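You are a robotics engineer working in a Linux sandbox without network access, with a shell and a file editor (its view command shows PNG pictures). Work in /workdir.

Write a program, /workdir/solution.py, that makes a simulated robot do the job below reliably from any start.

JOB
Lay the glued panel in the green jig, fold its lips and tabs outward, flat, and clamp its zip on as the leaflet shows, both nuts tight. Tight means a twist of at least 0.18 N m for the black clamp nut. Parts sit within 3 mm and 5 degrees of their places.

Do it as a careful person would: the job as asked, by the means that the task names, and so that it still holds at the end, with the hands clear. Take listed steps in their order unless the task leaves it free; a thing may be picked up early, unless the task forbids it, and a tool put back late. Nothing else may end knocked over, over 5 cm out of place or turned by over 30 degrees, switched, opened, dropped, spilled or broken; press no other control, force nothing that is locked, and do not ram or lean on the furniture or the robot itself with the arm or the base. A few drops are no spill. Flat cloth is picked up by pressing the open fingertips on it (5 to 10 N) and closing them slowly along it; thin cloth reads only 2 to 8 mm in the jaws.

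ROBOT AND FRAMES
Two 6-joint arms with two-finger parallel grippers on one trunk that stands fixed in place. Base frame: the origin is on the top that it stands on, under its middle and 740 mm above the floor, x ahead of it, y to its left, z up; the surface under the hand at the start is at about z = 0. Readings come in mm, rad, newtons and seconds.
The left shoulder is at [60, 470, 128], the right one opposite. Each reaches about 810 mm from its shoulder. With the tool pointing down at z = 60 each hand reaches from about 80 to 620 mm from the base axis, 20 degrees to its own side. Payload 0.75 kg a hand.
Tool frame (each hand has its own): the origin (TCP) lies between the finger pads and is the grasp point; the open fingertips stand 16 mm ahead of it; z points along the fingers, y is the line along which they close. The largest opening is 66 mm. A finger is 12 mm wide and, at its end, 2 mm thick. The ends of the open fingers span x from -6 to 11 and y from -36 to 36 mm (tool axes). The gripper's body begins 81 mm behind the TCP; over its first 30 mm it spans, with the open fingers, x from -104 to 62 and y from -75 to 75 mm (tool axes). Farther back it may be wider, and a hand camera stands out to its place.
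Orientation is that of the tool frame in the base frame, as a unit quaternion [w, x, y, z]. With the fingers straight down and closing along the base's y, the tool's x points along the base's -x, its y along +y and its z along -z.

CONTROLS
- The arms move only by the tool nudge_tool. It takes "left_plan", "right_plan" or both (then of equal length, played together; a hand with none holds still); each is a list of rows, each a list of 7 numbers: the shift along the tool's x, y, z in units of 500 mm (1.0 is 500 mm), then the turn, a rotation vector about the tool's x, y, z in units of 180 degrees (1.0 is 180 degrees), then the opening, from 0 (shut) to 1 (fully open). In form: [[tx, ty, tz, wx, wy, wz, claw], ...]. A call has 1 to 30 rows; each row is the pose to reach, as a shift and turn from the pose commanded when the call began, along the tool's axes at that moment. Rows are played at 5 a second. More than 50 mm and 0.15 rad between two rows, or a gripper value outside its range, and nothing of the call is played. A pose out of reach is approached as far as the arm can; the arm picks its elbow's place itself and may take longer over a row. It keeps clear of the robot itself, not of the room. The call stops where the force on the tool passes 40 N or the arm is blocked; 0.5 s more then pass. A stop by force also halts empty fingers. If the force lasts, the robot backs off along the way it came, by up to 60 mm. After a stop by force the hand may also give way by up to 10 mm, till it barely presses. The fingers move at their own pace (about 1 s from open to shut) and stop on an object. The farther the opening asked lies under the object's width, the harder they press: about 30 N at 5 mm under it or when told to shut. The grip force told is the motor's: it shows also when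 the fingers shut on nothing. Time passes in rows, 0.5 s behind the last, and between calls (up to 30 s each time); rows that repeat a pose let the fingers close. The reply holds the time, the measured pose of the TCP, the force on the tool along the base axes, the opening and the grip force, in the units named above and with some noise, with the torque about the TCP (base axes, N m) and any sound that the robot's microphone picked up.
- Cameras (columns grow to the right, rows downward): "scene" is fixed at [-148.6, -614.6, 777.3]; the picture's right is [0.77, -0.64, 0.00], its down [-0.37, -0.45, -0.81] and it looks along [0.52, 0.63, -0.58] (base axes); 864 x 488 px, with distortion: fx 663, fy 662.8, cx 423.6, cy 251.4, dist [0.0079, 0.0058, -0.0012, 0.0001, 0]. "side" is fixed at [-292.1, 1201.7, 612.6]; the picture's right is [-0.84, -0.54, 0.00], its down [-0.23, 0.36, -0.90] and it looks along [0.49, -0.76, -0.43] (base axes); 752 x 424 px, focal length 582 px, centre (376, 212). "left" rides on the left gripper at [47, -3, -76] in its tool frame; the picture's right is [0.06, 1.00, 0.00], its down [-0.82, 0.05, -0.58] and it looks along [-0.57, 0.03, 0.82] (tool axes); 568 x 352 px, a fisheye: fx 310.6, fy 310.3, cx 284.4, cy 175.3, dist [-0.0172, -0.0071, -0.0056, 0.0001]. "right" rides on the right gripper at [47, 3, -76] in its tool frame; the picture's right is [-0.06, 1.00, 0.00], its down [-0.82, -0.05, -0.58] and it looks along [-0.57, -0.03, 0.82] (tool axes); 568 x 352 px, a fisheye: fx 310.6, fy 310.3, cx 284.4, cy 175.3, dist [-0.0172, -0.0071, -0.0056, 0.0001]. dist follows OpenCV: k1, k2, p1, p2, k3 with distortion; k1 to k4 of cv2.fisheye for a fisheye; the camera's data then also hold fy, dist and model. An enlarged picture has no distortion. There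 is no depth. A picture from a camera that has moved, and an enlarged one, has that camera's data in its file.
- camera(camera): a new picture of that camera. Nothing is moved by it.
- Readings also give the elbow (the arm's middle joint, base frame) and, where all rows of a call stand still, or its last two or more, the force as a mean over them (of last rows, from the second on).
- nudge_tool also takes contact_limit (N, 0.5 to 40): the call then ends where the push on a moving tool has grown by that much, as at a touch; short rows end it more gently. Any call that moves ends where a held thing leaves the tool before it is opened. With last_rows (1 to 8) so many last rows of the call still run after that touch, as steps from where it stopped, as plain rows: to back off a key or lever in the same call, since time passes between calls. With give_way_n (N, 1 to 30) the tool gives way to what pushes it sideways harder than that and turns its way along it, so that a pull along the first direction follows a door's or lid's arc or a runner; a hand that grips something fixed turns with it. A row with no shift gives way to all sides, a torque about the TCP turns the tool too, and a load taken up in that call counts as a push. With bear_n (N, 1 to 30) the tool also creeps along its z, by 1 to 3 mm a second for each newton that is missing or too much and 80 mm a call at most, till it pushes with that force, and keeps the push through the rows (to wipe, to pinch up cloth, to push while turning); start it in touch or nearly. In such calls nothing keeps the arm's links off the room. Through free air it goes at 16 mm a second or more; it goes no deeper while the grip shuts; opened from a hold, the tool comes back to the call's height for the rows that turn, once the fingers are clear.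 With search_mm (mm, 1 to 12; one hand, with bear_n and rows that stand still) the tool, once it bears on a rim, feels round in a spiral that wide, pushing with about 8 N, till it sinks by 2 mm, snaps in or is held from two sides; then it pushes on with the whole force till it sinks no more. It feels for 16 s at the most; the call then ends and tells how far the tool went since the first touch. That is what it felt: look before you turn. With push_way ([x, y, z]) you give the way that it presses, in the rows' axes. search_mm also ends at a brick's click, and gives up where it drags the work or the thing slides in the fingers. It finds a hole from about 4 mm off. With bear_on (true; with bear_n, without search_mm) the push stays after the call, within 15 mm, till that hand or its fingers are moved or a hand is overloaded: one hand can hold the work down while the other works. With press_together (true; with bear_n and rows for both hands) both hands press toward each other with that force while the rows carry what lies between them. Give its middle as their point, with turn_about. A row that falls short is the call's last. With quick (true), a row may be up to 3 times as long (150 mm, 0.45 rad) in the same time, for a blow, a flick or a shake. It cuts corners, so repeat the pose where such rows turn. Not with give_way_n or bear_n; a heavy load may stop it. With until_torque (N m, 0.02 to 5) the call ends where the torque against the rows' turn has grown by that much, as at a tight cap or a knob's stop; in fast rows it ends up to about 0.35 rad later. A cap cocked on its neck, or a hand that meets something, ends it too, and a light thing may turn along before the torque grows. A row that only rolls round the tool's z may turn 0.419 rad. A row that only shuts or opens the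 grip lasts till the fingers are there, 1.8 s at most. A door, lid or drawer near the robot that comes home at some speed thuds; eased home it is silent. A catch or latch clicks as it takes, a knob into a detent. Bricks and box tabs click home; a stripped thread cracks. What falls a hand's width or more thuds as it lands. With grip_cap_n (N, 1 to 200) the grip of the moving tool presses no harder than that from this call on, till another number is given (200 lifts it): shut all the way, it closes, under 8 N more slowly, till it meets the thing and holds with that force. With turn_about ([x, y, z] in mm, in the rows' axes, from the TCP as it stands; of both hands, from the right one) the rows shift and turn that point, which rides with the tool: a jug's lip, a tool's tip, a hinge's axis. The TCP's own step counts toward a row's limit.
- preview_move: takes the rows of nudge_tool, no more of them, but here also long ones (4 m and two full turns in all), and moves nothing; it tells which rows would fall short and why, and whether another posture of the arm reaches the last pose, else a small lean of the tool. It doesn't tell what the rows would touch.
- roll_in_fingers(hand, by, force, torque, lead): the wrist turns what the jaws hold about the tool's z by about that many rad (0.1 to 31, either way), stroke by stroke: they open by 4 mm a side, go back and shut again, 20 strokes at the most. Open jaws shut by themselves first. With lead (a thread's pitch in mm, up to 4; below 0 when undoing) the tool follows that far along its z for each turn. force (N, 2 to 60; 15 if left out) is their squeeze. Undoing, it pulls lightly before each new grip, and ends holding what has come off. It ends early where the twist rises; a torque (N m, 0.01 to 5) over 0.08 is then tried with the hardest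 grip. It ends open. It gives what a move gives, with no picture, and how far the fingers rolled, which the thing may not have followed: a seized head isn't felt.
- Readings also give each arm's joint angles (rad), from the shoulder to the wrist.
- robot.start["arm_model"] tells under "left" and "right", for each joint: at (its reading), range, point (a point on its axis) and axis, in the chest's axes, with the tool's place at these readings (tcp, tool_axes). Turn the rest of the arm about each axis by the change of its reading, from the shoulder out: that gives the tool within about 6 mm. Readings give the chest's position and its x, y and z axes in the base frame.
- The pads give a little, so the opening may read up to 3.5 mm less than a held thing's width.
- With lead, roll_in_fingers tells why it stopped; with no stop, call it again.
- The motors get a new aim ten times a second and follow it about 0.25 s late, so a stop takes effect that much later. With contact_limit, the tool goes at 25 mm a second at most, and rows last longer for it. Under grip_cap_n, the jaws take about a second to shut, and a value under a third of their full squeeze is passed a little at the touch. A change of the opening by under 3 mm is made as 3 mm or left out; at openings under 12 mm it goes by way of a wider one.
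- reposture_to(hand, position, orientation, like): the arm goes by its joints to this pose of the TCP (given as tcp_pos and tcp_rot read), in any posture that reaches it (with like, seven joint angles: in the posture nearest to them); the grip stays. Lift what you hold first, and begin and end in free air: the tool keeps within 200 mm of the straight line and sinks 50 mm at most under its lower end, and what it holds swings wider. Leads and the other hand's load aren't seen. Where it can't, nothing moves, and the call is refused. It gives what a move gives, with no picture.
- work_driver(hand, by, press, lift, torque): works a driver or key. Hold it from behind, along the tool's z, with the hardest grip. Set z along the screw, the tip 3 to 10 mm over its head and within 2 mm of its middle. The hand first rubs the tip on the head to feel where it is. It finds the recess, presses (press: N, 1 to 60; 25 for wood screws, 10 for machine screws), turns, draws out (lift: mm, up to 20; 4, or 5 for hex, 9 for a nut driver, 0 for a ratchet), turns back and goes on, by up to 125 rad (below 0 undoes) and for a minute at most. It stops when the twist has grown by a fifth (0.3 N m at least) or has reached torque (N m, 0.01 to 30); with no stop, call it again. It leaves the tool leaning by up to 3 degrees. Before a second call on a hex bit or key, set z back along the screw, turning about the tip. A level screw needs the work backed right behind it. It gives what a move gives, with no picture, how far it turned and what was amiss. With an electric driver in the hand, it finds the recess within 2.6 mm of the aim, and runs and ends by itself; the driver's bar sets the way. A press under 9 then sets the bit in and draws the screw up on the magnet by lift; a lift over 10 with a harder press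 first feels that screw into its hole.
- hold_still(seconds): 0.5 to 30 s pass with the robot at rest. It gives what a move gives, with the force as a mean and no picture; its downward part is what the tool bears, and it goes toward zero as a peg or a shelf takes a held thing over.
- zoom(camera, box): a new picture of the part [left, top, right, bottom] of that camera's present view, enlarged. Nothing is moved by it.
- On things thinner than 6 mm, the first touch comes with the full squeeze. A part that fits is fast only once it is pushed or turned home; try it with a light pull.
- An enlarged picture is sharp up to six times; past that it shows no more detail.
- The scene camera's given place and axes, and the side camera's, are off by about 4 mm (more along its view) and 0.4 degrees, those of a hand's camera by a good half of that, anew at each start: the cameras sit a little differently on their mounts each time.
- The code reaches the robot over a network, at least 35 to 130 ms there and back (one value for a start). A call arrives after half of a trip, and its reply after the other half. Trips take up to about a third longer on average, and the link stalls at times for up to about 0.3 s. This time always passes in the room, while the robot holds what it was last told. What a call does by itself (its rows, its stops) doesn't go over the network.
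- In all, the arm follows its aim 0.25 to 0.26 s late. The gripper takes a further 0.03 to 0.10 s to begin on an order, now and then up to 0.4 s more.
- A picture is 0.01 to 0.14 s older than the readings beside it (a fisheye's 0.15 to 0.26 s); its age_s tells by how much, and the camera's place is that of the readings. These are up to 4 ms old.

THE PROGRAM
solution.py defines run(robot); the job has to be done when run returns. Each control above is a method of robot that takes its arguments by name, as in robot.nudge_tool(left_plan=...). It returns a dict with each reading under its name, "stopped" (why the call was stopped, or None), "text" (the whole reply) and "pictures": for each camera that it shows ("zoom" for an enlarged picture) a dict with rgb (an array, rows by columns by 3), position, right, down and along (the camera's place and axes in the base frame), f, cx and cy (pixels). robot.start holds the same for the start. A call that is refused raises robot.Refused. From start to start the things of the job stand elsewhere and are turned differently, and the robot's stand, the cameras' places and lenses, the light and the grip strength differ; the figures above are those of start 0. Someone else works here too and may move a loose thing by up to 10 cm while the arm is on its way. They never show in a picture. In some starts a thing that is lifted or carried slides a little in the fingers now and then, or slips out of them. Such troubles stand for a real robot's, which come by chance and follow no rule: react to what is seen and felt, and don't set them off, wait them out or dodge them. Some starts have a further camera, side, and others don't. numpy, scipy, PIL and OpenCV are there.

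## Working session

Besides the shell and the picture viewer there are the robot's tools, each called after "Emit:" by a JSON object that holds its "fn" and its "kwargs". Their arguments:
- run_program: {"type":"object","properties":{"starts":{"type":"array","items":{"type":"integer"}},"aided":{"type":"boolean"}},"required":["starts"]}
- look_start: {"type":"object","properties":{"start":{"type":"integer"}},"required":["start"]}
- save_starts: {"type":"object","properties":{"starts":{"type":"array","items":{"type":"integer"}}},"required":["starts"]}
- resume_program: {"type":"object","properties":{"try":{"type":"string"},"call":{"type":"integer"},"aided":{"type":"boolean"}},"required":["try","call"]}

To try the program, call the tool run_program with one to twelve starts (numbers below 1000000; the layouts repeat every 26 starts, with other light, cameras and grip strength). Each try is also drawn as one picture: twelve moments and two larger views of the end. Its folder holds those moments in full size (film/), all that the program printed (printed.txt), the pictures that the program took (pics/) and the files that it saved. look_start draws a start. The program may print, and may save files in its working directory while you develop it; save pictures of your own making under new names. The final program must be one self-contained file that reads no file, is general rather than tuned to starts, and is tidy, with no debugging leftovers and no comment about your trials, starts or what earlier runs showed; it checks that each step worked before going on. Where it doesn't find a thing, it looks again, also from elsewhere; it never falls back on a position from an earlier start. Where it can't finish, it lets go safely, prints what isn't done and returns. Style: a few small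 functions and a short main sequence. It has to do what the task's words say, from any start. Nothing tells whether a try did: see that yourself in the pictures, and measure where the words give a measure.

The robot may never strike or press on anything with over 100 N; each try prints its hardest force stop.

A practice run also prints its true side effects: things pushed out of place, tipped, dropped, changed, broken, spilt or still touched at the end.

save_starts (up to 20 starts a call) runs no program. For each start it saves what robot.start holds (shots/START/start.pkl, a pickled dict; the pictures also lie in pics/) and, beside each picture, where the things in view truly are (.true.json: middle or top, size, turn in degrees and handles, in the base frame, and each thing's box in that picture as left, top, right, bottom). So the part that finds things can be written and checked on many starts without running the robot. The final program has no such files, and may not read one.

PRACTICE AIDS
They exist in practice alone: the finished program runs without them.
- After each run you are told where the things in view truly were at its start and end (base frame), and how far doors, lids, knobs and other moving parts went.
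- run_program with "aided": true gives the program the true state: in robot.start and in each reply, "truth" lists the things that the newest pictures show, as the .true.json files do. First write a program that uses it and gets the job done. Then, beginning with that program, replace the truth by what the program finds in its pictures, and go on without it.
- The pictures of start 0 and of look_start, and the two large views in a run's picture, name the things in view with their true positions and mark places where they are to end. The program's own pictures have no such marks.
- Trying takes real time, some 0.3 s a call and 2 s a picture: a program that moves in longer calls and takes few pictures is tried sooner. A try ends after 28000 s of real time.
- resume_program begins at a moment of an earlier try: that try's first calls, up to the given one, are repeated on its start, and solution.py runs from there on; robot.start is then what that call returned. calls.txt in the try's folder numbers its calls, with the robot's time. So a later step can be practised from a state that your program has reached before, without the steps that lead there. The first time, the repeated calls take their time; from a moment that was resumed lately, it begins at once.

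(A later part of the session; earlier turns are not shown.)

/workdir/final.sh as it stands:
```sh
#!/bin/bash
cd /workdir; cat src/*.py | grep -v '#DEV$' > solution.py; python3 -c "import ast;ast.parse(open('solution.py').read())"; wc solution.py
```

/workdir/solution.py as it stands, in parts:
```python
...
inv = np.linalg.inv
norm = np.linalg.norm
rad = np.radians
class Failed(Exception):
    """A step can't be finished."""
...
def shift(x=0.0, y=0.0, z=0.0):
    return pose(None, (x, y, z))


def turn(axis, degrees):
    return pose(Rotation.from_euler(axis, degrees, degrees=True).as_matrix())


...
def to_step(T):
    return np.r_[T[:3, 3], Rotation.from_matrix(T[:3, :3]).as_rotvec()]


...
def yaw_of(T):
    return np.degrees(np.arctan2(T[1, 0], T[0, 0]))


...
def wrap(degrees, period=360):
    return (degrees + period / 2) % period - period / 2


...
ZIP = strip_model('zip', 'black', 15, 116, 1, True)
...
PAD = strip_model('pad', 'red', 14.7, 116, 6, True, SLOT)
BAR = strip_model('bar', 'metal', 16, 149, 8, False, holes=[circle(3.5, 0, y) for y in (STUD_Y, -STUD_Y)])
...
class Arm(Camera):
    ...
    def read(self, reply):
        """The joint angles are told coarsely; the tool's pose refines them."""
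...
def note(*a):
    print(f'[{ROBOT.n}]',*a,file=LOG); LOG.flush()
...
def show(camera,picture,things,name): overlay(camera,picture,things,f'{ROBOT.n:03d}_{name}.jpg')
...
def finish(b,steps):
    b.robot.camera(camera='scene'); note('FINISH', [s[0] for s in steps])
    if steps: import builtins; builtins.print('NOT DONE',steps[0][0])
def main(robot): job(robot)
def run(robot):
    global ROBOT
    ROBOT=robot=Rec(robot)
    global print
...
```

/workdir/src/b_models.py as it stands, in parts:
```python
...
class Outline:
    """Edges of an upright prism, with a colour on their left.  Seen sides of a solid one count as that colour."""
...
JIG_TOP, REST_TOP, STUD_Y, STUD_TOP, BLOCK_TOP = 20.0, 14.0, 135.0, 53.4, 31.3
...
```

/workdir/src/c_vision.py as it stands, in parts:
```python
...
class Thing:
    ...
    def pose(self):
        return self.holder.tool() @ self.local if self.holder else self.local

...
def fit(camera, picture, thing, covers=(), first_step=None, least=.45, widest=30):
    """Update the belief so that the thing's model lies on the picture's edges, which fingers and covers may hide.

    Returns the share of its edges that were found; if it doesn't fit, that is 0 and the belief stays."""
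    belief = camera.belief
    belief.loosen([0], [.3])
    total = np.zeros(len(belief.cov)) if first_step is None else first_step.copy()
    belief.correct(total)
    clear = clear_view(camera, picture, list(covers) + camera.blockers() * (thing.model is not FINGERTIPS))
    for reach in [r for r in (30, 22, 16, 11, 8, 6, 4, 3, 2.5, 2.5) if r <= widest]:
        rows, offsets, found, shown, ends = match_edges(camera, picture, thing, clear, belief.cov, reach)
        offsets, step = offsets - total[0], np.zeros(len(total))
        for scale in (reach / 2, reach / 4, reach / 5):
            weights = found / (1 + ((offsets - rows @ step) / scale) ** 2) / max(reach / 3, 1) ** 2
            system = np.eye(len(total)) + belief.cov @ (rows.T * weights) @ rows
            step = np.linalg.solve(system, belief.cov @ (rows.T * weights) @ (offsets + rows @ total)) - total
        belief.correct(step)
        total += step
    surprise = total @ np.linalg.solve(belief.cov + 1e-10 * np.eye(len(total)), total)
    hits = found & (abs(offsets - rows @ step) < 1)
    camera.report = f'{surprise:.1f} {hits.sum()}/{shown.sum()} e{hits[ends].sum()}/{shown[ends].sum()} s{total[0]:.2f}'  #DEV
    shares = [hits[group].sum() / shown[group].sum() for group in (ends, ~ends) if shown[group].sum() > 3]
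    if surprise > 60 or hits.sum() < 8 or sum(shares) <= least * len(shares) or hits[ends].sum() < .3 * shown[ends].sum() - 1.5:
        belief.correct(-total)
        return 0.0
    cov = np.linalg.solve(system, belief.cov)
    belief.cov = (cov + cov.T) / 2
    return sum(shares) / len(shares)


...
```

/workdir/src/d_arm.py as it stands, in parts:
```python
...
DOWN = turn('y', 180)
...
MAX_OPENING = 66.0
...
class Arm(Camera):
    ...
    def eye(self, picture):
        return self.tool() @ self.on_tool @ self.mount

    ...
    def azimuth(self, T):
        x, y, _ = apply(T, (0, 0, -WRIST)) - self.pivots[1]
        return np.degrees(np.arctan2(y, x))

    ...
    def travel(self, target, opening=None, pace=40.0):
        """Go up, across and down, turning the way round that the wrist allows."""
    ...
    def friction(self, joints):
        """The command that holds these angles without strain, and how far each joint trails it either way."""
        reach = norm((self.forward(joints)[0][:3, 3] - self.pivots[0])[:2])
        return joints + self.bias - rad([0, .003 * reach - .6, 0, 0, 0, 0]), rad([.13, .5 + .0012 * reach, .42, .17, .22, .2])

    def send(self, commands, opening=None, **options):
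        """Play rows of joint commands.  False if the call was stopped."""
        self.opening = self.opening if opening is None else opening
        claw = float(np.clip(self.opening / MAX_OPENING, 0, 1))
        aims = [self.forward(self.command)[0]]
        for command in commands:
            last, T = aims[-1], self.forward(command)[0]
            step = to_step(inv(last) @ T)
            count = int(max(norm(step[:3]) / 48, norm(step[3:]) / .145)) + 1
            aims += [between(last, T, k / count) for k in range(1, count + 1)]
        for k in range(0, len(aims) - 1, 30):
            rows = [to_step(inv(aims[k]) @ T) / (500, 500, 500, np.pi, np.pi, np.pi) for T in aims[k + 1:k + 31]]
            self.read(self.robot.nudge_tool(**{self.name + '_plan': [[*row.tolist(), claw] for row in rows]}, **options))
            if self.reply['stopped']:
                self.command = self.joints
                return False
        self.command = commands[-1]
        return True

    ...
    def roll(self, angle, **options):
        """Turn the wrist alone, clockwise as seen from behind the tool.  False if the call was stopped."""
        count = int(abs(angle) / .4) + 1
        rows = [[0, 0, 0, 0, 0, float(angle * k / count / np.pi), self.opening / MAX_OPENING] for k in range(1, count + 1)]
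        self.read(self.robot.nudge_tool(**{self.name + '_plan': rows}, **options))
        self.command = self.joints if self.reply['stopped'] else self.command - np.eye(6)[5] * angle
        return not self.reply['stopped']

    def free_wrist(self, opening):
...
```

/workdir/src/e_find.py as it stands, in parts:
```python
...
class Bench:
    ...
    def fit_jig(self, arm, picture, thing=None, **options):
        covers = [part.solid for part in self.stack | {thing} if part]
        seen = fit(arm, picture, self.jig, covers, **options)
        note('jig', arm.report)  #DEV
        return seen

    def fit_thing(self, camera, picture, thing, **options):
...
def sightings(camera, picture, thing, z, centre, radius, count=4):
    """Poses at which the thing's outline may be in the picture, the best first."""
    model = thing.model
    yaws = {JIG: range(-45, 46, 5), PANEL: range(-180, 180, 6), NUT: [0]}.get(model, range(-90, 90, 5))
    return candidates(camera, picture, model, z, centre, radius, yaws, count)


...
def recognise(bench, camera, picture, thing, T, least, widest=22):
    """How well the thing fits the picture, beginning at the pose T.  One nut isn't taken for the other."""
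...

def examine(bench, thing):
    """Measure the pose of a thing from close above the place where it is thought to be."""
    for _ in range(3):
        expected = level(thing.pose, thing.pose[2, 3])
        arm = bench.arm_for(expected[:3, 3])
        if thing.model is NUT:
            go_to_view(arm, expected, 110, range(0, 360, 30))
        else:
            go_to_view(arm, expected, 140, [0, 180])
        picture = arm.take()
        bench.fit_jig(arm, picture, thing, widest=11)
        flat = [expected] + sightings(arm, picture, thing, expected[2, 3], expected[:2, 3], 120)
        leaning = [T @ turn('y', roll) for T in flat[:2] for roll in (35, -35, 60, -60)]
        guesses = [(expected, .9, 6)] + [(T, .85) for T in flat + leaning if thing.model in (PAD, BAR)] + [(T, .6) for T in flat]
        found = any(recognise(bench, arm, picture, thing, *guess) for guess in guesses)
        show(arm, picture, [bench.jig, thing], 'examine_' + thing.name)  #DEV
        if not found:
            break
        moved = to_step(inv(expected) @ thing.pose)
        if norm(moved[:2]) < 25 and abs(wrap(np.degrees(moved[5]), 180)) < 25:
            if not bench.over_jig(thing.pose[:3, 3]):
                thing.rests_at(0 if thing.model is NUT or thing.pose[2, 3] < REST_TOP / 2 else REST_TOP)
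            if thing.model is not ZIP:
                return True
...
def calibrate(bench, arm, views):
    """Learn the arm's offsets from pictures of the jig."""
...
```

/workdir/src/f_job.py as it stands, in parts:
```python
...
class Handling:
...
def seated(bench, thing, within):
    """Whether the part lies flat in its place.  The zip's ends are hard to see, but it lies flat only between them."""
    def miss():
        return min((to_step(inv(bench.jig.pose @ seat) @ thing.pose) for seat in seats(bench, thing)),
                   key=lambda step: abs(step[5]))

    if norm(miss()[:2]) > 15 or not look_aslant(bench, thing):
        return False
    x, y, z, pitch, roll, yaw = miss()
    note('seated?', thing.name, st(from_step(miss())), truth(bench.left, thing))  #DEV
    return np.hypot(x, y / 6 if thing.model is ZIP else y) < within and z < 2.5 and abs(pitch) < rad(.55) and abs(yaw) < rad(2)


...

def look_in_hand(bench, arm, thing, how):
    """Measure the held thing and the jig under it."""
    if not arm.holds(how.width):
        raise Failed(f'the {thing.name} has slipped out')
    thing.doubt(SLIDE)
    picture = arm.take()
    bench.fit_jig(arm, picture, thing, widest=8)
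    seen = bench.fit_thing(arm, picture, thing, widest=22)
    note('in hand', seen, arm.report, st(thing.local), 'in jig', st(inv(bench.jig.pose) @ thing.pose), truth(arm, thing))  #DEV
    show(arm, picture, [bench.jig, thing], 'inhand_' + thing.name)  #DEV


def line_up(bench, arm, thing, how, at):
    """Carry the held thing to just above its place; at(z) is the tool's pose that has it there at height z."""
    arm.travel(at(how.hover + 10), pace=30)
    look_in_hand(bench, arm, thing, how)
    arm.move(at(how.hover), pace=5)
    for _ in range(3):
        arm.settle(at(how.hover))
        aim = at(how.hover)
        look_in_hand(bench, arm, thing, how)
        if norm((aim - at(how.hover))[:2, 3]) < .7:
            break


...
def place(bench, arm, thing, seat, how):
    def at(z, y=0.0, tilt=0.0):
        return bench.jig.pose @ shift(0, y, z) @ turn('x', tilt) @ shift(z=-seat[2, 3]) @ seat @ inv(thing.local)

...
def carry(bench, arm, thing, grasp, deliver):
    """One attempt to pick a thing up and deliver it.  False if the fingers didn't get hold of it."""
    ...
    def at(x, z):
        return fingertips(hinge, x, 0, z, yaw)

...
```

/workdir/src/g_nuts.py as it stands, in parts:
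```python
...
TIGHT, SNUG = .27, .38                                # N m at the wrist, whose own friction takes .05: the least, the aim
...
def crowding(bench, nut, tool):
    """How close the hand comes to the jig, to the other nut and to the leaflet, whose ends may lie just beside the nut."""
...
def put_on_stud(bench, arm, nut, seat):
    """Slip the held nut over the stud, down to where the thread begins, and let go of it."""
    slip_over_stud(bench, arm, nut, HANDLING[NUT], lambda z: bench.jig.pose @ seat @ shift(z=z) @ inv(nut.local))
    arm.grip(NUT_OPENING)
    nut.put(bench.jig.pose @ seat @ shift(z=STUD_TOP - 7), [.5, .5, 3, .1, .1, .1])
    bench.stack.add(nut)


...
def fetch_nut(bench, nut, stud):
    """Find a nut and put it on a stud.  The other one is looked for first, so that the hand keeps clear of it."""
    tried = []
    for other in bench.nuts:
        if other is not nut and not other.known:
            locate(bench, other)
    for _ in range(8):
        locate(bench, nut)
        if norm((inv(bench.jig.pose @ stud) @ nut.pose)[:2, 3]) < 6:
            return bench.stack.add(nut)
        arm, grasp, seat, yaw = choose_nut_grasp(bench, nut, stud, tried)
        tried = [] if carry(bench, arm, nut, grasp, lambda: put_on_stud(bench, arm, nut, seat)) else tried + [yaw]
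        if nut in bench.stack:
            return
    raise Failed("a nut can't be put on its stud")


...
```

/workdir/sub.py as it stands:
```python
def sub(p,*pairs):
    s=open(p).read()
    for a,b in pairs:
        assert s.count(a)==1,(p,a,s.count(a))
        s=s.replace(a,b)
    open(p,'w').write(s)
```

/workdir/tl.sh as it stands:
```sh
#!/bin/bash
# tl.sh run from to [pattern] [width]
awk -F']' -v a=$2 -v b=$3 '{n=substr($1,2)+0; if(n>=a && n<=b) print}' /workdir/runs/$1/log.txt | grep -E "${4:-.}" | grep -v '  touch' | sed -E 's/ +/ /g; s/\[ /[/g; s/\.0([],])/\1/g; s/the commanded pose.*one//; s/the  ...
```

```bash
cd /workdir && for s in 196 197; do echo == $s; grep -n 'checkpoint' runs/074_start$s/log.txt | cut -c1-60 | sed -n 4,5p; done; ./tl.sh 074_start196 170 215 'grasp |in hand|lowered|released|seated|recognise frame left' 210; echo; ./tl.sh 074_start197 130 170 'grasp |in hand|lowered|released|seated|recognise frame left' 210; echo; grep -h 'seated? frame' runs/07[2-4]_*/log.txt | sed -E 's/ +/ /g; s/\[ /[/g' | cut -c1-130
```

```text
== 196
138:[162] checkpoint lay the zip
171:[204] checkpoint lay the frame
== 197
112:[120] checkpoint lay the zip
145:[161] checkpoint lay the frame
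[181] in hand 0.9227941176470589 1.8 80/84 e14/16 s-0.05 [47.38 -0.55 20.14 122.87 121.55 10.69] in jig [-1.53 2.45 45.48 0.12 0.2 1.45] TRUE [334, 117, 47] y91.0 t0 [46, 48]
[189] in hand 0.9466911764705883 0.0 80/84 e15/16 s-0.04 [47.39 -0.52 20. 122.9 121.67 10.65] in jig [1.08 -1.81 29.81 -0.13 0.25 -0.11] TRUE [337, 113, 31] y90.0 t0 [30, 32]
[197] lowered [-0.92 -1.47 25.39 -0.26 0.25 -0.06] [8.2 16. 1.6] TRUE [335, 113, 28] y90.0 t1 [25, 30]
[198] released TRUE [336, 113, 24] y90.0 t0 [24, 25]
[202] recognise frame left 0.5 206/214 e32/32 s0.10 True [337.64 113.68 23.39 -0.01 1.25 -0.25]
[204] seated? frame [-0.01 -1.67 -0.76 0.04 3.2 -0.05] TRUE [336, 113, 24] y90.0 t0 [24, 25]
[208] grasp pad left 0 -90 0 30
[210] pregrasp 3.6 85/88 e11/11 s0.40 [432.26 137.21 14. 0.02 -0. -4.05]

[140] in hand 0.8769230769230769 1.2 65/81 e16/16 s-0.07 [47.35 0.34 19.9 121.19 122.55 10.58] in jig [-1.86 2.08 42.84 -0.15 -0.1 -0.58] TRUE [333, 115, 43] y89.0 t0 [42, 44]
[148] in hand 0.9846153846153847 0.0 79/81 e16/16 s-0.06 [47.43 0.34 19.86 121.14 122.53 10.52] in jig [-0.15 -0.46 29.32 0.11 0.34 0.28] TRUE [335, 113, 30] y90.0 t0 [28, 31]
[154] lowered [0.11 0.18 29.08 0.16 0.27 0.09] [5.5 9.3 1.6] TRUE [335, 113, 30] y90.0 t1 [28, 32]
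[155] released TRUE [335, 113, 24] y90.0 t0 [24, 25]
[159] recognise frame left 0.1 194/214 e32/32 s-0.07 True [343.1 109.59 23.24 0.15 -0.07 0.3 ]
[161] seated? frame [-0.36 -1.64 -0.89 0.09 2.58 0.17] TRUE [335, 113, 24] y90.0 t0 [24, 25]
[165] grasp pad left 0 -90 0 30
[167] pregrasp 5.8 89/89 e11/11 s0.57 [437.56 91.35 14.06 0.01 -0.01 2.37]

[185] seated? frame [-1.19 -1.09 -0.58 -0.03 3.4 -0.1 ] TRUE [334.0, 114.0, 24.0] y-90.0 t0 [24.0, 25.0]
[187] seated? frame [-0.31 -0.78 -0.67 0.1 1.68 -0.14] TRUE [335.0, 214.0, 24.0] y-90.0 t0 [24.0, 25.0]
[176] seated? frame [0.28 -0.07 -0.8 -0.07 2.96 -0. ] TRUE [336.0, 115.0, 24.0] y-90.0 t0 [24.0, 25.0]
[152] seated? frame [-0.34 -0. -0.85 0.01 2.98 0. ] TRUE [285.0, 165.0, 24.0] y-90.0 t0 [24.0, 25.0]
[208] seated? frame [-1.19 -1.58 -0.71 0.04 3.14 -0.03] TRUE [334.0, 114.0, 24.0] y90.0 t0 [24.0, 25.0]
[240] seated? frame [-0.3 -1.43 -0.66 -0.03 3.37 0.24] TRUE [335.0, 114.0, 24.0] y90.0 t0 [24.0, 25.0]
[165] seated? frame [1.23 -0.26 1.65 1.23 2.69 -0.16] TRUE [337.0, 115.0, 27.0] y-90.0 t1 [24.0, 30.0]
[202] seated? frame [-0.53 -0. -0.66 -0.03 3.21 0.11] TRUE [335.0, 115.0, 24.0] y-90.0 t0 [24.0, 25.0]
[168] seated? frame [0.09 -1.44 -0.76 0.04 2.28 -0.01] TRUE [336.0, 114.0, 24.0] y-90.0 t0 [24.0, 25.0]
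[190] seated? frame [0.94 0.41 -0.75 0.05 2.94 -0.09] TRUE [337.0, 115.0, 24.0] y90.0 t0 [24.0, 25.0]
[162] seated? frame [-0.43 -1.71 -0.85 -0.14 2.61 -0.12] TRUE [335.0, 113.0, 24.0] y90.0 t0 [24.0, 25.0]
[200] seated? frame [0.07 -1.37 -0.87 -0.04 2.59 -0.1 ] TRUE [335.0, 114.0, 24.0] y90.0 t0 [24.0, 25.0]
[166] seated? frame [-0.5 -1.23 -0.64 -0.02 2.87 0.21] TRUE [335.0, 114.0, 24.0] y-90.0 t0 [24.0, 25.0]
[173] seated? frame [-0.8 -1.27 -0.82 -0.03 2.61 -0.04] TRUE [335.0, 164.0, 24.0] y-90.0 t0 [24.0, 25.0]
[170] seated? frame [-0.53 -0.69 -0.84 -0.14 3.15 0.2 ] TRUE [335.0, 114.0, 24.0] y90.0 t0 [24.0, 25.0]
[164] seated? frame [-0.21 -1.41 -0.75 -0.09 3.02 -0.11] TRUE [335.0, 164.0, 24.0] y-90.0 t0 [24.0, 25.0]
[177] seated? frame [0.99 -1.52 0.02 0.41 -3.01 -0.07] TRUE [334.0, 117.0, 25.0] y-90.0 t0 [24.0, 27.0]
[210] seated? frame [-0.14 0.81 -0.83 0.01 3.19 0.07] TRUE [335.0, 116.0, 24.0] y90.0 t0 [24.0, 25.0]
[159] seated? frame [-0.28 -0.42 -0.71 -0.09 3.51 0.04] TRUE [335.0, 115.0, 24.0] y-90.0 t0 [24.0, 25.0]
[186] seated? frame [0.14 0.72 -0.9 0.03 2.05 -0.04] TRUE [336.0, 116.0, 24.0] y-90.0 t0 [24.0, 25.0]
[204] seated? frame [-0.02 -0.58 -0.83 -0.01 2.61 0.11] TRUE [336.0, 115.0, 24.0] y-90.0 t0 [24.0, 25.0]
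[167] seated? frame [0.09 -0.38 -0.62 -0.15 3.25 -0.27] TRUE [336.0, 115.0, 24.0] y90.0 t0 [24.0, 25.0]
[184] seated? frame [-1.12 -0.01 -0.67 0.12 2.55 0.12] TRUE [335.0, 115.0, 24.0] y90.0 t0 [24.0, 25.0]
[165] seated? frame [-0.1 0.52 -0.64 0.07 3.21 -0.07] TRUE [335.0, 116.0, 24.0] y-90.0 t0 [24.0, 25.0]
[188] seated? frame [0.65 -0.1 -0.61 0.14 2.13 0.3 ] TRUE [336.0, 215.0, 24.0] y-90.0 t0 [24.0, 25.0]
[198] seated? frame [1.38 1.24 1.76 1.24 2.5 -0.27] TRUE [338.0, 116.0, 27.0] y-90.0 t1 [24.0, 30.0]
[232] seated? frame [0.25 -1.15 -0.65 -0. 3.35 -0.05] TRUE [337.0, 114.0, 24.0] y-90.0 t0 [24.0, 25.0]
[162] seated? frame [0.41 0.47 1.59 1.21 2.6 -0.14] TRUE [287.0, 165.0, 27.0] y-90.0 t1 [24.0, 30.0]
[203] seated? frame [0.36 -0.33 -0.69 -0.03 3.34 -0.02] TRUE [287.0, 165.0, 24.0] y-90.0 t0 [24.0, 25.0]
[173] seated? frame [-0.81 0.24 -0.84 0.04 2.97 0.05] TRUE [335.0, 115.0, 24.0] y90.0 t0 [24.0, 25.0]
[155] seated? frame [1.1 0.81 1.62 1.18 2.52 -0.24] TRUE [337.0, 116.0, 27.0] y-90.0 t1 [24.0, 30.0]
[189] seated? frame [-0.3 -0.46 -0.69 -0.07 2.95 0.11] TRUE [335.0, 115.0, 24.0] y-90.0 t0 [24.0, 25.0]
[165] seated? frame [-0.13 1.07 -0.58 -0.05 3.73 -0.1 ] TRUE [336.0, 116.0, 24.0] y-90.0 t0 [24.0, 25.0]
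[204] seated? frame [-0.01 -1.67 -0.76 0.04 3.2 -0.05] TRUE [336.0, 113.0, 24.0] y90.0 t0 [24.0, 25.0]
[161] seated? frame [-0.36 -1.64 -0.89 0.09 2.58 0.17] TRUE [335.0, 113.0, 24.0] y90.0 t0 [24.0, 25.0]
[163] seated? frame [-0.64 -0.65 -0.72 0.03 2.81 0.12] TRUE [335.0, 115.0, 24.0] y-90.0 t0 [24.0, 25.0]
[170] seated? frame [-0.7 0.84 -0.83 -0.03 2.64 0.11] TRUE [335.0, 166.0, 24.0] y-90.0 t0 [24.0, 25.0]
[157] seated? frame [0.47 1.18 -0.87 0.05 2.88 -0.03] TRUE [336.0, 116.0, 24.0] y-90.0 t0 [24.0, 25.0]
[208] seated? frame [-0.42 -0.47 -0.75 0.02 3.27 0.03] TRUE [335.0, 165.0, 24.0] y-90.0 t0 [24.0, 25.0]
[178] seated? frame [0.13 -1.08 -0.8 0.03 -3.14 -0.31] TRUE [335.0, 116.0, 24.0] y-90.0 t0 [24.0, 25.0]
[159] seated? frame [-0.16 -0.03 -0.89 0.06 2.67 0.1 ] TRUE [335.0, 115.0, 24.0] y-90.0 t0 [24.0, 25.0]
[175] seated? frame [-0.17 -0.59 -0.73 0.08 2.63 -0.14] TRUE [335.0, 214.0, 24.0] y-90.0 t0 [24.0, 25.0]
[184] seated? frame [-1.71 -0.31 -0.89 0.12 2.14 -0.06] TRUE [284.0, 165.0, 24.0] y-90.0 t0 [24.0, 25.0]
[214] seated? frame [-0.49 -0.27 -0.84 0.03 2.52 -0.02] TRUE [285.0, 165.0, 24.0] y-90.0 t0 [24.0, 25.0]
```

```bash
cd /workdir && ./final.sh && awk 'length>125{print FILENAME": "FNR": "length}' solution.py; (python3 -m pyflakes solution.py 2>&1 || true) | head; grep -n -i -E 'note\(|show\(|truth|ROBOT|DEV|print' solution.py | grep -v 'robot\b' | head -20; python3 - <<'E'
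import ast,collections,re
s=open('/workdir/solution.py').read(); t=ast.parse(s)
words=collections.Counter(re.findall(r'[A-Za-z_]\w*',s))
for n in ast.walk(t):
    if isinstance(n,(ast.FunctionDef,ast.ClassDef)) and words[n.name]<2: print('unused def',n.name)
    if isinstance(n,ast.Name) and isinstance(n.ctx,ast.Store) and words[n.id]<2: print('unused name',n.id,n.lineno)
    if isinstance(n,ast.Attribute) and isinstance(n.ctx,ast.Store) and words[n.attr]<2: print('unused attr',n.attr,n.lineno)
for f in ast.walk(t):
    if isinstance(f,ast.FunctionDef):
        loads={n.id for n in ast.walk(f) if isinstance(n,ast.Name) and isinstance(n.ctx,ast.Load)}
        stores={n.id for n in ast.walk(f) if isinstance(n,ast.Name) and isinstance(n.ctx,ast.Store)}|{a.arg for a in f.args.args}
        un=stores-loads-{'_','self'}
        if un: print('unused local',f.name,un)
        if f.end_lineno-f.lineno>26: print('long',f.name,f.end_lineno-f.lineno+1)
E
```

```text
 1400  8331 65975 solution.py
solution.py: 472: 128
solution.py: 675: 126
solution.py: 885: 129
solution.py: 1008: 127
python3.13: No module named pyflakes
1150:        print('Trying again:', trouble)
1383:            print('Trouble:', trouble)
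1400:    print('Not done: ' + '; '.join(step[0] for step in steps) if steps else 'The zip is clamped and both nuts are tight.')
unused def run
long candidates 28
long examine 30
unused local seated {'roll'}
unused local look_in_hand {'seen'}
unused local eye {'picture'}
```

```bash
cd /workdir && grep -H 'in hand 0.0 ' runs/06[7-9]_*/log.txt runs/07[2-4]_*/log.txt | sed -E 's/ +/ /g; s/\[ /[/g; s/runs\///; s/\/log.txt//' | cut -c1-230; grep -h 'in hand' runs/06[7-9]_*/log.txt runs/07[2-4]_*/log.txt | wc -l
```

```text
069_start145:[45] in hand 0.0 0.1 27/40 e2/12 s0.01 [3.12 -52.5 9.37 -127.27 -127.27 0.02] in jig [-30.81 1.55 46.78 0.31 -0.31 -0.33] TRUE [304.0, 117.0, 48.0] y-90.0 t0 [47.0, 50.0]
072_start166:[351] in hand 0.0 0.8 2/14 e2/12 s-0.01 [1.72 0.09 18.52 -127.12 -127.12 0.38] in jig [1.23 -135.05 69.27 -0.31 -0.08 26.55] TRUE [287.0, 30.0, 80.0] y25.0 t39 [65.0, 95.0]
072_start166:[359] in hand 0.0 0.7 4/14 e3/12 s0.02 [1.71 0.09 18.52 -127.12 -127.12 0.38] in jig [1.17 -134.77 58.06 -0.02 -0.18 26.62] TRUE [287.0, 30.0, 69.0] y25.0 t40 [54.0, 84.0]
072_start166:[366] in hand 0.0 0.3 3/14 e3/12 s-0.00 [1.71 0.09 18.51 -127.12 -127.12 0.38] in jig [-0.38 -134.75 67.55 0.06 0.05 26.77] TRUE [285.0, 30.0, 78.0] y25.0 t40 [63.0, 93.0]
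072_start166:[372] in hand 0.0 0.2 3/14 e3/12 s-0.00 [1.69 0.1 18.49 -127.12 -127.12 0.38] in jig [-0.06 -135.06 56.68 0.13 0.01 26.57] TRUE [285.0, 30.0, 67.0] y25.0 t40 [53.0, 82.0]
072_start168:[140] in hand 0.0 0.9 43/81 e1/16 s-0.01 [48.64 0. 19.26 122.02 122.02 10.74] in jig [-0.42 -0.66 38.27 -0.58 0.23 0.65] TRUE [337.0, 114.0, 40.0] y-90.0 t1 [38.0, 42.0]
072_start172:[143] in hand 0.0 1.9 37/82 e0/16 s-0.09 [48.36 0. 19.17 122.03 122.03 10.71] in jig [-1.3 -1.4 40.7 -0.34 -0.1 0.31] TRUE [334.0, 112.0, 37.0] y-90.0 t5 [27.0, 47.0]
072_start173:[157] in hand 0.0 0.1 55/80 e3/16 s-0.04 [46.03 -0.34 32.15 114.05 113.33 25.06] in jig [0.6 0.61 33.27 0.26 -0.37 0.07] TRUE [336.0, 166.0, 34.0] y-90.0 t0 [33.0, 35.0]
073_start183:[45] in hand 0.0 1.9 24/40 e2/12 s-0.01 [3.15 -52.49 10.71 127.28 127.27 -0. ] in jig [-30.2 0.13 46.51 0.39 -0.44 0.11] TRUE [305.0, 115.0, 47.0] y-90.0 t1 [45.0, 50.0]
073_start191:[52] in hand 0.0 0.1 30/41 e2/13 s0.00 [2.24 -52.48 10.12 126.76 127.49 0.26] in jig [-31.05 0.81 35.95 0.01 0.14 0.03] TRUE [305.0, 116.0, 36.0] y-90.0 t0 [35.0, 37.0]
074_start208:[402] in hand 0.0 0.1 7/12 e7/12 s0.02 [3.84 0.07 16.76 -127.17 -127.17 0.33] in jig [0.47 -135.23 45.42 -0.3 -0.19 32. ] TRUE [335.0, 30.0, 53.0] y27.0 t0 [46.0, 61.0]
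1102
```

```bash
cd /workdir && python3 - <<'E'
from sub import sub
sub('src/f_job.py',
('''    """Measure the held thing and the jig under it."""''','''    """Measure the held thing and the jig under it.  Returns how well the thing fits the picture."""'''),
("""    show(arm, picture, [bench.jig, thing], 'inhand_' + thing.name)  #DEV
""","""    show(arm, picture, [bench.jig, thing], 'inhand_' + thing.name)  #DEV
    return seen
"""),
("""    arm.travel(at(how.hover + 10), pace=30)
    look_in_hand(bench, arm, thing, how)
""","""    arm.travel(at(how.hover + 10), pace=30)
    seen = look_in_hand(bench, arm, thing, how)
"""),
("""        look_in_hand(bench, arm, thing, how)
        if norm((aim - at(how.hover))[:2, 3]) < .7:
            break
""","""        seen += look_in_hand(bench, arm, thing, how)
        if norm((aim - at(how.hover))[:2, 3]) < .7:
            break
    if not seen:
        raise Failed(f"the {thing.name} can't be made out in the fingers")
"""),
("""    x, y, z, pitch, roll, yaw = miss()
""","""    x, y, z, pitch, _, yaw = miss()
"""),
("""    return np.hypot(x, y / 6 if thing.model is ZIP else y) < within and z < 2.5 and abs(pitch) < rad(.55) and abs(yaw) < rad(2)
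""","""    flat = z < 2.5 and abs(pitch) < rad(.55)
    return flat and np.hypot(x, y / 6 if thing.model is ZIP else y) < within and abs(yaw) < rad(2)
"""))
sub('src/e_find.py',
("""        seen = fit(arm, picture, self.jig, covers, **options)
        note('jig', arm.report)  #DEV
        return seen
""","""        return fit(arm, picture, self.jig, covers, **options)
"""),
('''def examine(bench, thing):
    """Measure the pose of a thing from close above the place where it is thought to be."""
''','''def make_out(bench, arm, picture, thing, expected):
    """Fit the thing where it is expected, else wherever it shows nearby.  A pad or bar may lean on an edge."""
    flat = [expected] + sightings(arm, picture, thing, expected[2, 3], expected[:2, 3], 120)
    guesses = [(expected, .9, 6)]
    if thing.model in (PAD, BAR):
        guesses += [(T, .85) for T in flat + [T @ turn('y', roll) for T in flat[:2] for roll in (35, -35, 60, -60)]]
    return any(recognise(bench, arm, picture, thing, *guess) for guess in guesses + [(T, .6) for T in flat])


def examine(bench, thing):
    """Measure the pose of a thing from close above the place where it is thought to be."""
'''),
("""        flat = [expected] + sightings(arm, picture, thing, expected[2, 3], expected[:2, 3], 120)
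        leaning = [T @ turn('y', roll) for T in flat[:2] for roll in (35, -35, 60, -60)]
        guesses = [(expected, .9, 6)] + [(T, .85) for T in flat + leaning if thing.model in (PAD, BAR)] + [(T, .6) for T in flat]
        found = any(recognise(bench, arm, picture, thing, *guess) for guess in guesses)
""","""        found = make_out(bench, arm, picture, thing, expected)
"""))
sub('src/c_vision.py',
("""    if surprise > 60 or hits.sum() < 8 or sum(shares) <= least * len(shares) or hits[ends].sum() < .3 * shown[ends].sum() - 1.5:
""","""    too_few = hits.sum() < 8 or hits[ends].sum() < .3 * shown[ends].sum() - 1.5
    if surprise > 60 or too_few or sum(shares) <= least * len(shares):
"""))
sub('src/d_arm.py',
("""        return joints + self.bias - rad([0, .003 * reach - .6, 0, 0, 0, 0]), rad([.13, .5 + .0012 * reach, .42, .17, .22, .2])
""","""        sag, play = rad([0, .003 * reach - .6, 0, 0, 0, 0]), rad([.13, .5 + .0012 * reach, .42, .17, .22, .2])
        return joints + self.bias - sag, play
"""))
E
./final.sh; awk 'length>120{print FNR": "length": "$0}' solution.py
```

```text
 1411  8397 66401 solution.py
175: 123:     outlines = [Outline(corners, height, colour, 0 if solid else None)] + [Outline(h[::-1], height, colour) for h in holes]
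429: 124:     """The thing's edges as found in the picture: rates, offsets from the model (px), and which are found, in view, ends."""
691: 121:             self.read(self.robot.nudge_tool(**{self.name + '_plan': [[*row.tolist(), claw] for row in rows]}, **options))
747: 123:         rows = [[0, 0, 0, 0, 0, float(angle * k / count / np.pi), self.opening / MAX_OPENING] for k in range(1, count + 1)]
813: 123:     """The tool's pose with its fingertips at a point of T.  At yaw 0 the camera looks toward x, and the wrist leans so."""
968: 121:     calibrate(bench, bench.right, [(-60, -100, 200, 90), (-40, -120, 120, 45), (-20, -110, 100, 135), (0, -90, 90, -70)])
1167: 122:     """A pad or bar that leans on an edge goes back on its rest.  It may stand on edge there, so a finger tips it over."""
1174: 125:     rest, inward = shift(*bench.origins[thing][:3, 3]) @ turn('z', yaw_of(bench.jig.pose)), 20 if thing.model is PAD else -20
1194: 125:         tried = [] if carry(bench, arm, thing, grasp, lambda: place(bench, arm, thing, seat, how)) else tried + [grasp[1, 3]]
1242: 122: TIGHT, SNUG = .27, .38                                # N m at the wrist, whose own friction takes .05: the least, the aim
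1267: 123:         found = any(recognise(bench, arm, picture, nut, T, .35) for T in sightings(arm, picture, nut, 0, notch[:2, 3], 36))
1278: 123:     """How close the hand comes to the jig, to the other nut and to the leaflet, whose ends may lie just beside the nut."""
1302: 121:         options = [(crowding(bench, nut, poses[yaw] @ grasps[lean]) + abs(wrap(yaw - arm.azimuth(nut.pose @ DOWN))) / 150
1403: 124:     steps = [('find the jig', survey), ('clear its notch', clear_notch), ('lay the panel and fold its flaps', lay_and_fold)]
1411: 122:     print('Not done: ' + '; '.join(step[0] for step in steps) if steps else 'The zip is clamped and both nuts are tight.')
```

```bash
cd /workdir && python3 - <<'E'
from sub import sub
sub('src/b_models.py',
("""    outlines = [Outline(corners, height, colour, 0 if solid else None)] + [Outline(h[::-1], height, colour) for h in holes]
""","""    outlines = [Outline(corners, height, colour, 0 if solid else None)]
    outlines += [Outline(hole[::-1], height, colour) for hole in holes]
"""))
sub('src/c_vision.py',
('''"""The thing's edges as found in the picture: rates, offsets from the model (px), and which are found, in view, ends."""''',
 '''"""For the thing's edge points: rates, offsets from the model (px), and whether found, in view, on an end."""'''))
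sub('src/d_arm.py',
("""            self.read(self.robot.nudge_tool(**{self.name + '_plan': [[*row.tolist(), claw] for row in rows]}, **options))
            if self.reply['stopped']:
                self.command = self.joints
                return False
""","""            if not self.play(rows, **options):
                return False
"""),
("""        claw = float(np.clip(self.opening / MAX_OPENING, 0, 1))
        aims =""","""        aims ="""),
("""            rows = [to_step(inv(aims[k]) @ T) / (500, 500, 500, np.pi, np.pi, np.pi) for T in aims[k + 1:k + 31]]
            if not self.play(rows, **options):
""","""            if not self.play([to_step(inv(aims[k]) @ T) for T in aims[k + 1:k + 31]], **options):
"""),
('''    def send(self, commands, opening=None, **options):
''','''    def play(self, steps, **options):
        """One call through these steps from the commanded pose.  False if it was stopped."""
        claw = np.clip(self.opening / MAX_OPENING, 0, 1)
        rows = [np.r_[step[:3] / 500, step[3:] / np.pi, claw].tolist() for step in steps]
        self.read(self.robot.nudge_tool(**{self.name + '_plan': rows}, **options))
        if self.reply['stopped']:
            self.command = self.joints
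        return not self.reply['stopped']

    def send(self, commands, opening=None, **options):
'''),
("""        count = int(abs(angle) / .4) + 1
        rows = [[0, 0, 0, 0, 0, float(angle * k / count / np.pi), self.opening / MAX_OPENING] for k in range(1, count + 1)]
        self.read(self.robot.nudge_tool(**{self.name + '_plan': rows}, **options))
        self.command = self.joints if self.reply['stopped'] else self.command - np.eye(6)[5] * angle
        return not self.reply['stopped']
""","""        count, roll = int(abs(angle) / .4) + 1, np.eye(6)[5] * angle
        done = self.play([roll * k / count for k in range(1, count + 1)], **options)
        if done:
            self.command = self.command - roll
        return done
"""))
sub('src/e_find.py',
('''"""The tool's pose with its fingertips at a point of T.  At yaw 0 the camera looks toward x, and the wrist leans so."""''',
 '''"""The tool's pose with its fingertips at a point of T.  At yaw 0 the camera looks, and the wrist leans, to x."""'''),
("""    calibrate(bench, bench.right, [(-60, -100, 200, 90), (-40, -120, 120, 45), (-20, -110, 100, 135), (0, -90, 90, -70)])
""","""    calibrate(bench, bench.right, [(-60, -100, 200, 90), (-40, -120, 120, 45), (-20, -110, 100, 135),
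                                   (0, -90, 90, -70)])
"""))
sub('src/f_job.py',
('''"""A pad or bar that leans on an edge goes back on its rest.  It may stand on edge there, so a finger tips it over."""''',
 '''"""A pad or bar that leans on an edge goes back on its rest.  It may stand on edge there, so a finger tips it."""'''),
("""    rest, inward = shift(*bench.origins[thing][:3, 3]) @ turn('z', yaw_of(bench.jig.pose)), 20 if thing.model is PAD else -20
""","""    rest = shift(*bench.origins[thing][:3, 3]) @ turn('z', yaw_of(bench.jig.pose))
    inward = 20 if thing.model is PAD else -20
"""),
("""        tried = [] if carry(bench, arm, thing, grasp, lambda: place(bench, arm, thing, seat, how)) else tried + [grasp[1, 3]]
""","""        held = carry(bench, arm, thing, grasp, lambda: place(bench, arm, thing, seat, how))
        tried = [] if held else tried + [grasp[1, 3]]
"""))
sub('src/g_nuts.py',
("""TIGHT, SNUG = .27, .38                                # N m at the wrist, whose own friction takes .05: the least, the aim""",
 """TIGHT, SNUG = .27, .38                                # the least and the aim, in N m; the wrist's friction takes .05"""),
("""        found = any(recognise(bench, arm, picture, nut, T, .35) for T in sightings(arm, picture, nut, 0, notch[:2, 3], 36))
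""","""        found = any(recognise(bench, arm, picture, nut, T, .35)
                    for T in sightings(arm, picture, nut, 0, notch[:2, 3], 36))
"""),
('''"""How close the hand comes to the jig, to the other nut and to the leaflet, whose ends may lie just beside the nut."""''',
 '''"""How close the hand comes to the jig, the other nut and the leaflet, whose ends may lie just beside the nut."""'''),
("""        options = [(crowding(bench, nut, poses[yaw] @ grasps[lean]) + abs(wrap(yaw - arm.azimuth(nut.pose @ DOWN))) / 150
                    + abs(lean) / 8 + 20 * sum(abs(wrap(yaw - other, 180)) < 25 for other in tried), yaw, lean)
""","""        ahead = arm.azimuth(nut.pose @ DOWN)
        options = [(crowding(bench, nut, poses[yaw] @ grasps[lean]) + abs(wrap(yaw - ahead)) / 150 + abs(lean) / 8
                    + 20 * sum(abs(wrap(yaw - other, 180)) < 25 for other in tried), yaw, lean)
"""),
("""        tried = [] if carry(bench, arm, nut, grasp, lambda: put_on_stud(bench, arm, nut, seat)) else tried + [yaw]
""","""        held = carry(bench, arm, nut, grasp, lambda: put_on_stud(bench, arm, nut, seat))
        tried = [] if held else tried + [yaw]
"""))
sub('src/h_main.py',
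("""    steps = [('find the jig', survey), ('clear its notch', clear_notch), ('lay the panel and fold its flaps', lay_and_fold)]
    steps += [(f'lay the {part.name}', lay, part) for part in (bench.zip, bench.frame, bench.pad, bench.bar)]
    steps += [('put on and tighten the left nut', fasten, bench.nuts[0], shift(y=STUD_Y)),
              ('put on and tighten the right nut', fasten, bench.nuts[1], shift(y=-STUD_Y))]
""","""    steps = [('find the jig', survey),
             ('clear its notch', clear_notch),
             ('lay the panel and fold its lips and tabs', lay_and_fold),
             *[(f'lay the {part.name}', lay, part) for part in (bench.zip, bench.frame, bench.pad, bench.bar)],
             ('put on and tighten the left nut', fasten, bench.nuts[0], shift(y=STUD_Y)),
             ('put on and tighten the right nut', fasten, bench.nuts[1], shift(y=-STUD_Y))]
"""),
("""    print('Not done: ' + '; '.join(step[0] for step in steps) if steps else 'The zip is clamped and both nuts are tight.')
""","""    if steps:
        print('Not done:', '; '.join(step[0] for step in steps))
    else:
        print('The zip is clamped and both nuts are tight.')
"""))
E
./final.sh; awk 'length>120{print FNR": "length": "$0}' solution.py; sed -n '/def play/,/def follow/p;/def roll/,/def free_wrist/p' solution.py; tail -42 solution.py
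```

```text
 1428  8405 66612 solution.py
    def play(self, steps, **options):
        """One call through these steps from the commanded pose.  False if it was stopped."""
        claw = np.clip(self.opening / MAX_OPENING, 0, 1)
        rows = [np.r_[step[:3] / 500, step[3:] / np.pi, claw].tolist() for step in steps]
        self.read(self.robot.nudge_tool(**{self.name + '_plan': rows}, **options))
        if self.reply['stopped']:
            self.command = self.joints
        return not self.reply['stopped']

    def send(self, commands, opening=None, **options):
        """Play rows of joint commands.  False if the call was stopped."""
        self.opening = self.opening if opening is None else opening
        aims = [self.forward(self.command)[0]]
        for command in commands:
            last, T = aims[-1], self.forward(command)[0]
            step = to_step(inv(last) @ T)
            count = int(max(norm(step[:3]) / 48, norm(step[3:]) / .145)) + 1
            aims += [between(last, T, k / count) for k in range(1, count + 1)]
        for k in range(0, len(aims) - 1, 30):
            if not self.play([to_step(inv(aims[k]) @ T) for T in aims[k + 1:k + 31]], **options):
                return False
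        self.command = commands[-1]
        return True

    def follow(self, path, opening=None, free=True, **options):
    def roll(self, angle, **options):
        """Turn the wrist alone, clockwise as seen from behind the tool.  False if the call was stopped."""
        count, roll = int(abs(angle) / .4) + 1, np.eye(6)[5] * angle
        done = self.play([roll * k / count for k in range(1, count + 1)], **options)
        if done:
            self.command = self.command - roll
        return done

    def free_wrist(self, opening):
            return
    raise Failed("a nut can't be put on its stud")


def fasten(bench, nut, stud):
    bench.stack.discard(nut)
    fetch_nut(bench, nut, stud)
    screw_down(bench, stud)


# ---------------------------------------------------------------- the job

def succeeds(bench, step, *arguments):
    """Give a step three tries; after a failed one the hands let go and rise."""
    for _ in range(3):
        try:
            step(bench, *arguments)
            return True
        except (Failed, bench.robot.Refused, np.linalg.LinAlgError) as trouble:
            print('Trouble:', trouble)
            for arm in (bench.left, bench.right):
                with suppress(Failed, bench.robot.Refused):
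                    let_go(arm)
    return False


def run(robot):
    bench = Bench(robot)
    steps = [('find the jig', survey),
             ('clear its notch', clear_notch),
             ('lay the panel and fold its lips and tabs', lay_and_fold),
             *[(f'lay the {part.name}', lay, part) for part in (bench.zip, bench.frame, bench.pad, bench.bar)],
             ('put on and tighten the left nut', fasten, bench.nuts[0], shift(y=STUD_Y)),
             ('put on and tighten the right nut', fasten, bench.nuts[1], shift(y=-STUD_Y))]
    while steps and succeeds(bench, *steps[0][1:]):
        steps.pop(0)
    for arm in (bench.left, bench.right):
        succeeds(bench, Bench.park, arm)
    if steps:
        print('Not done:', '; '.join(step[0] for step in steps))
    else:
        print('The zip is clamped and both nuts are tight.')
```

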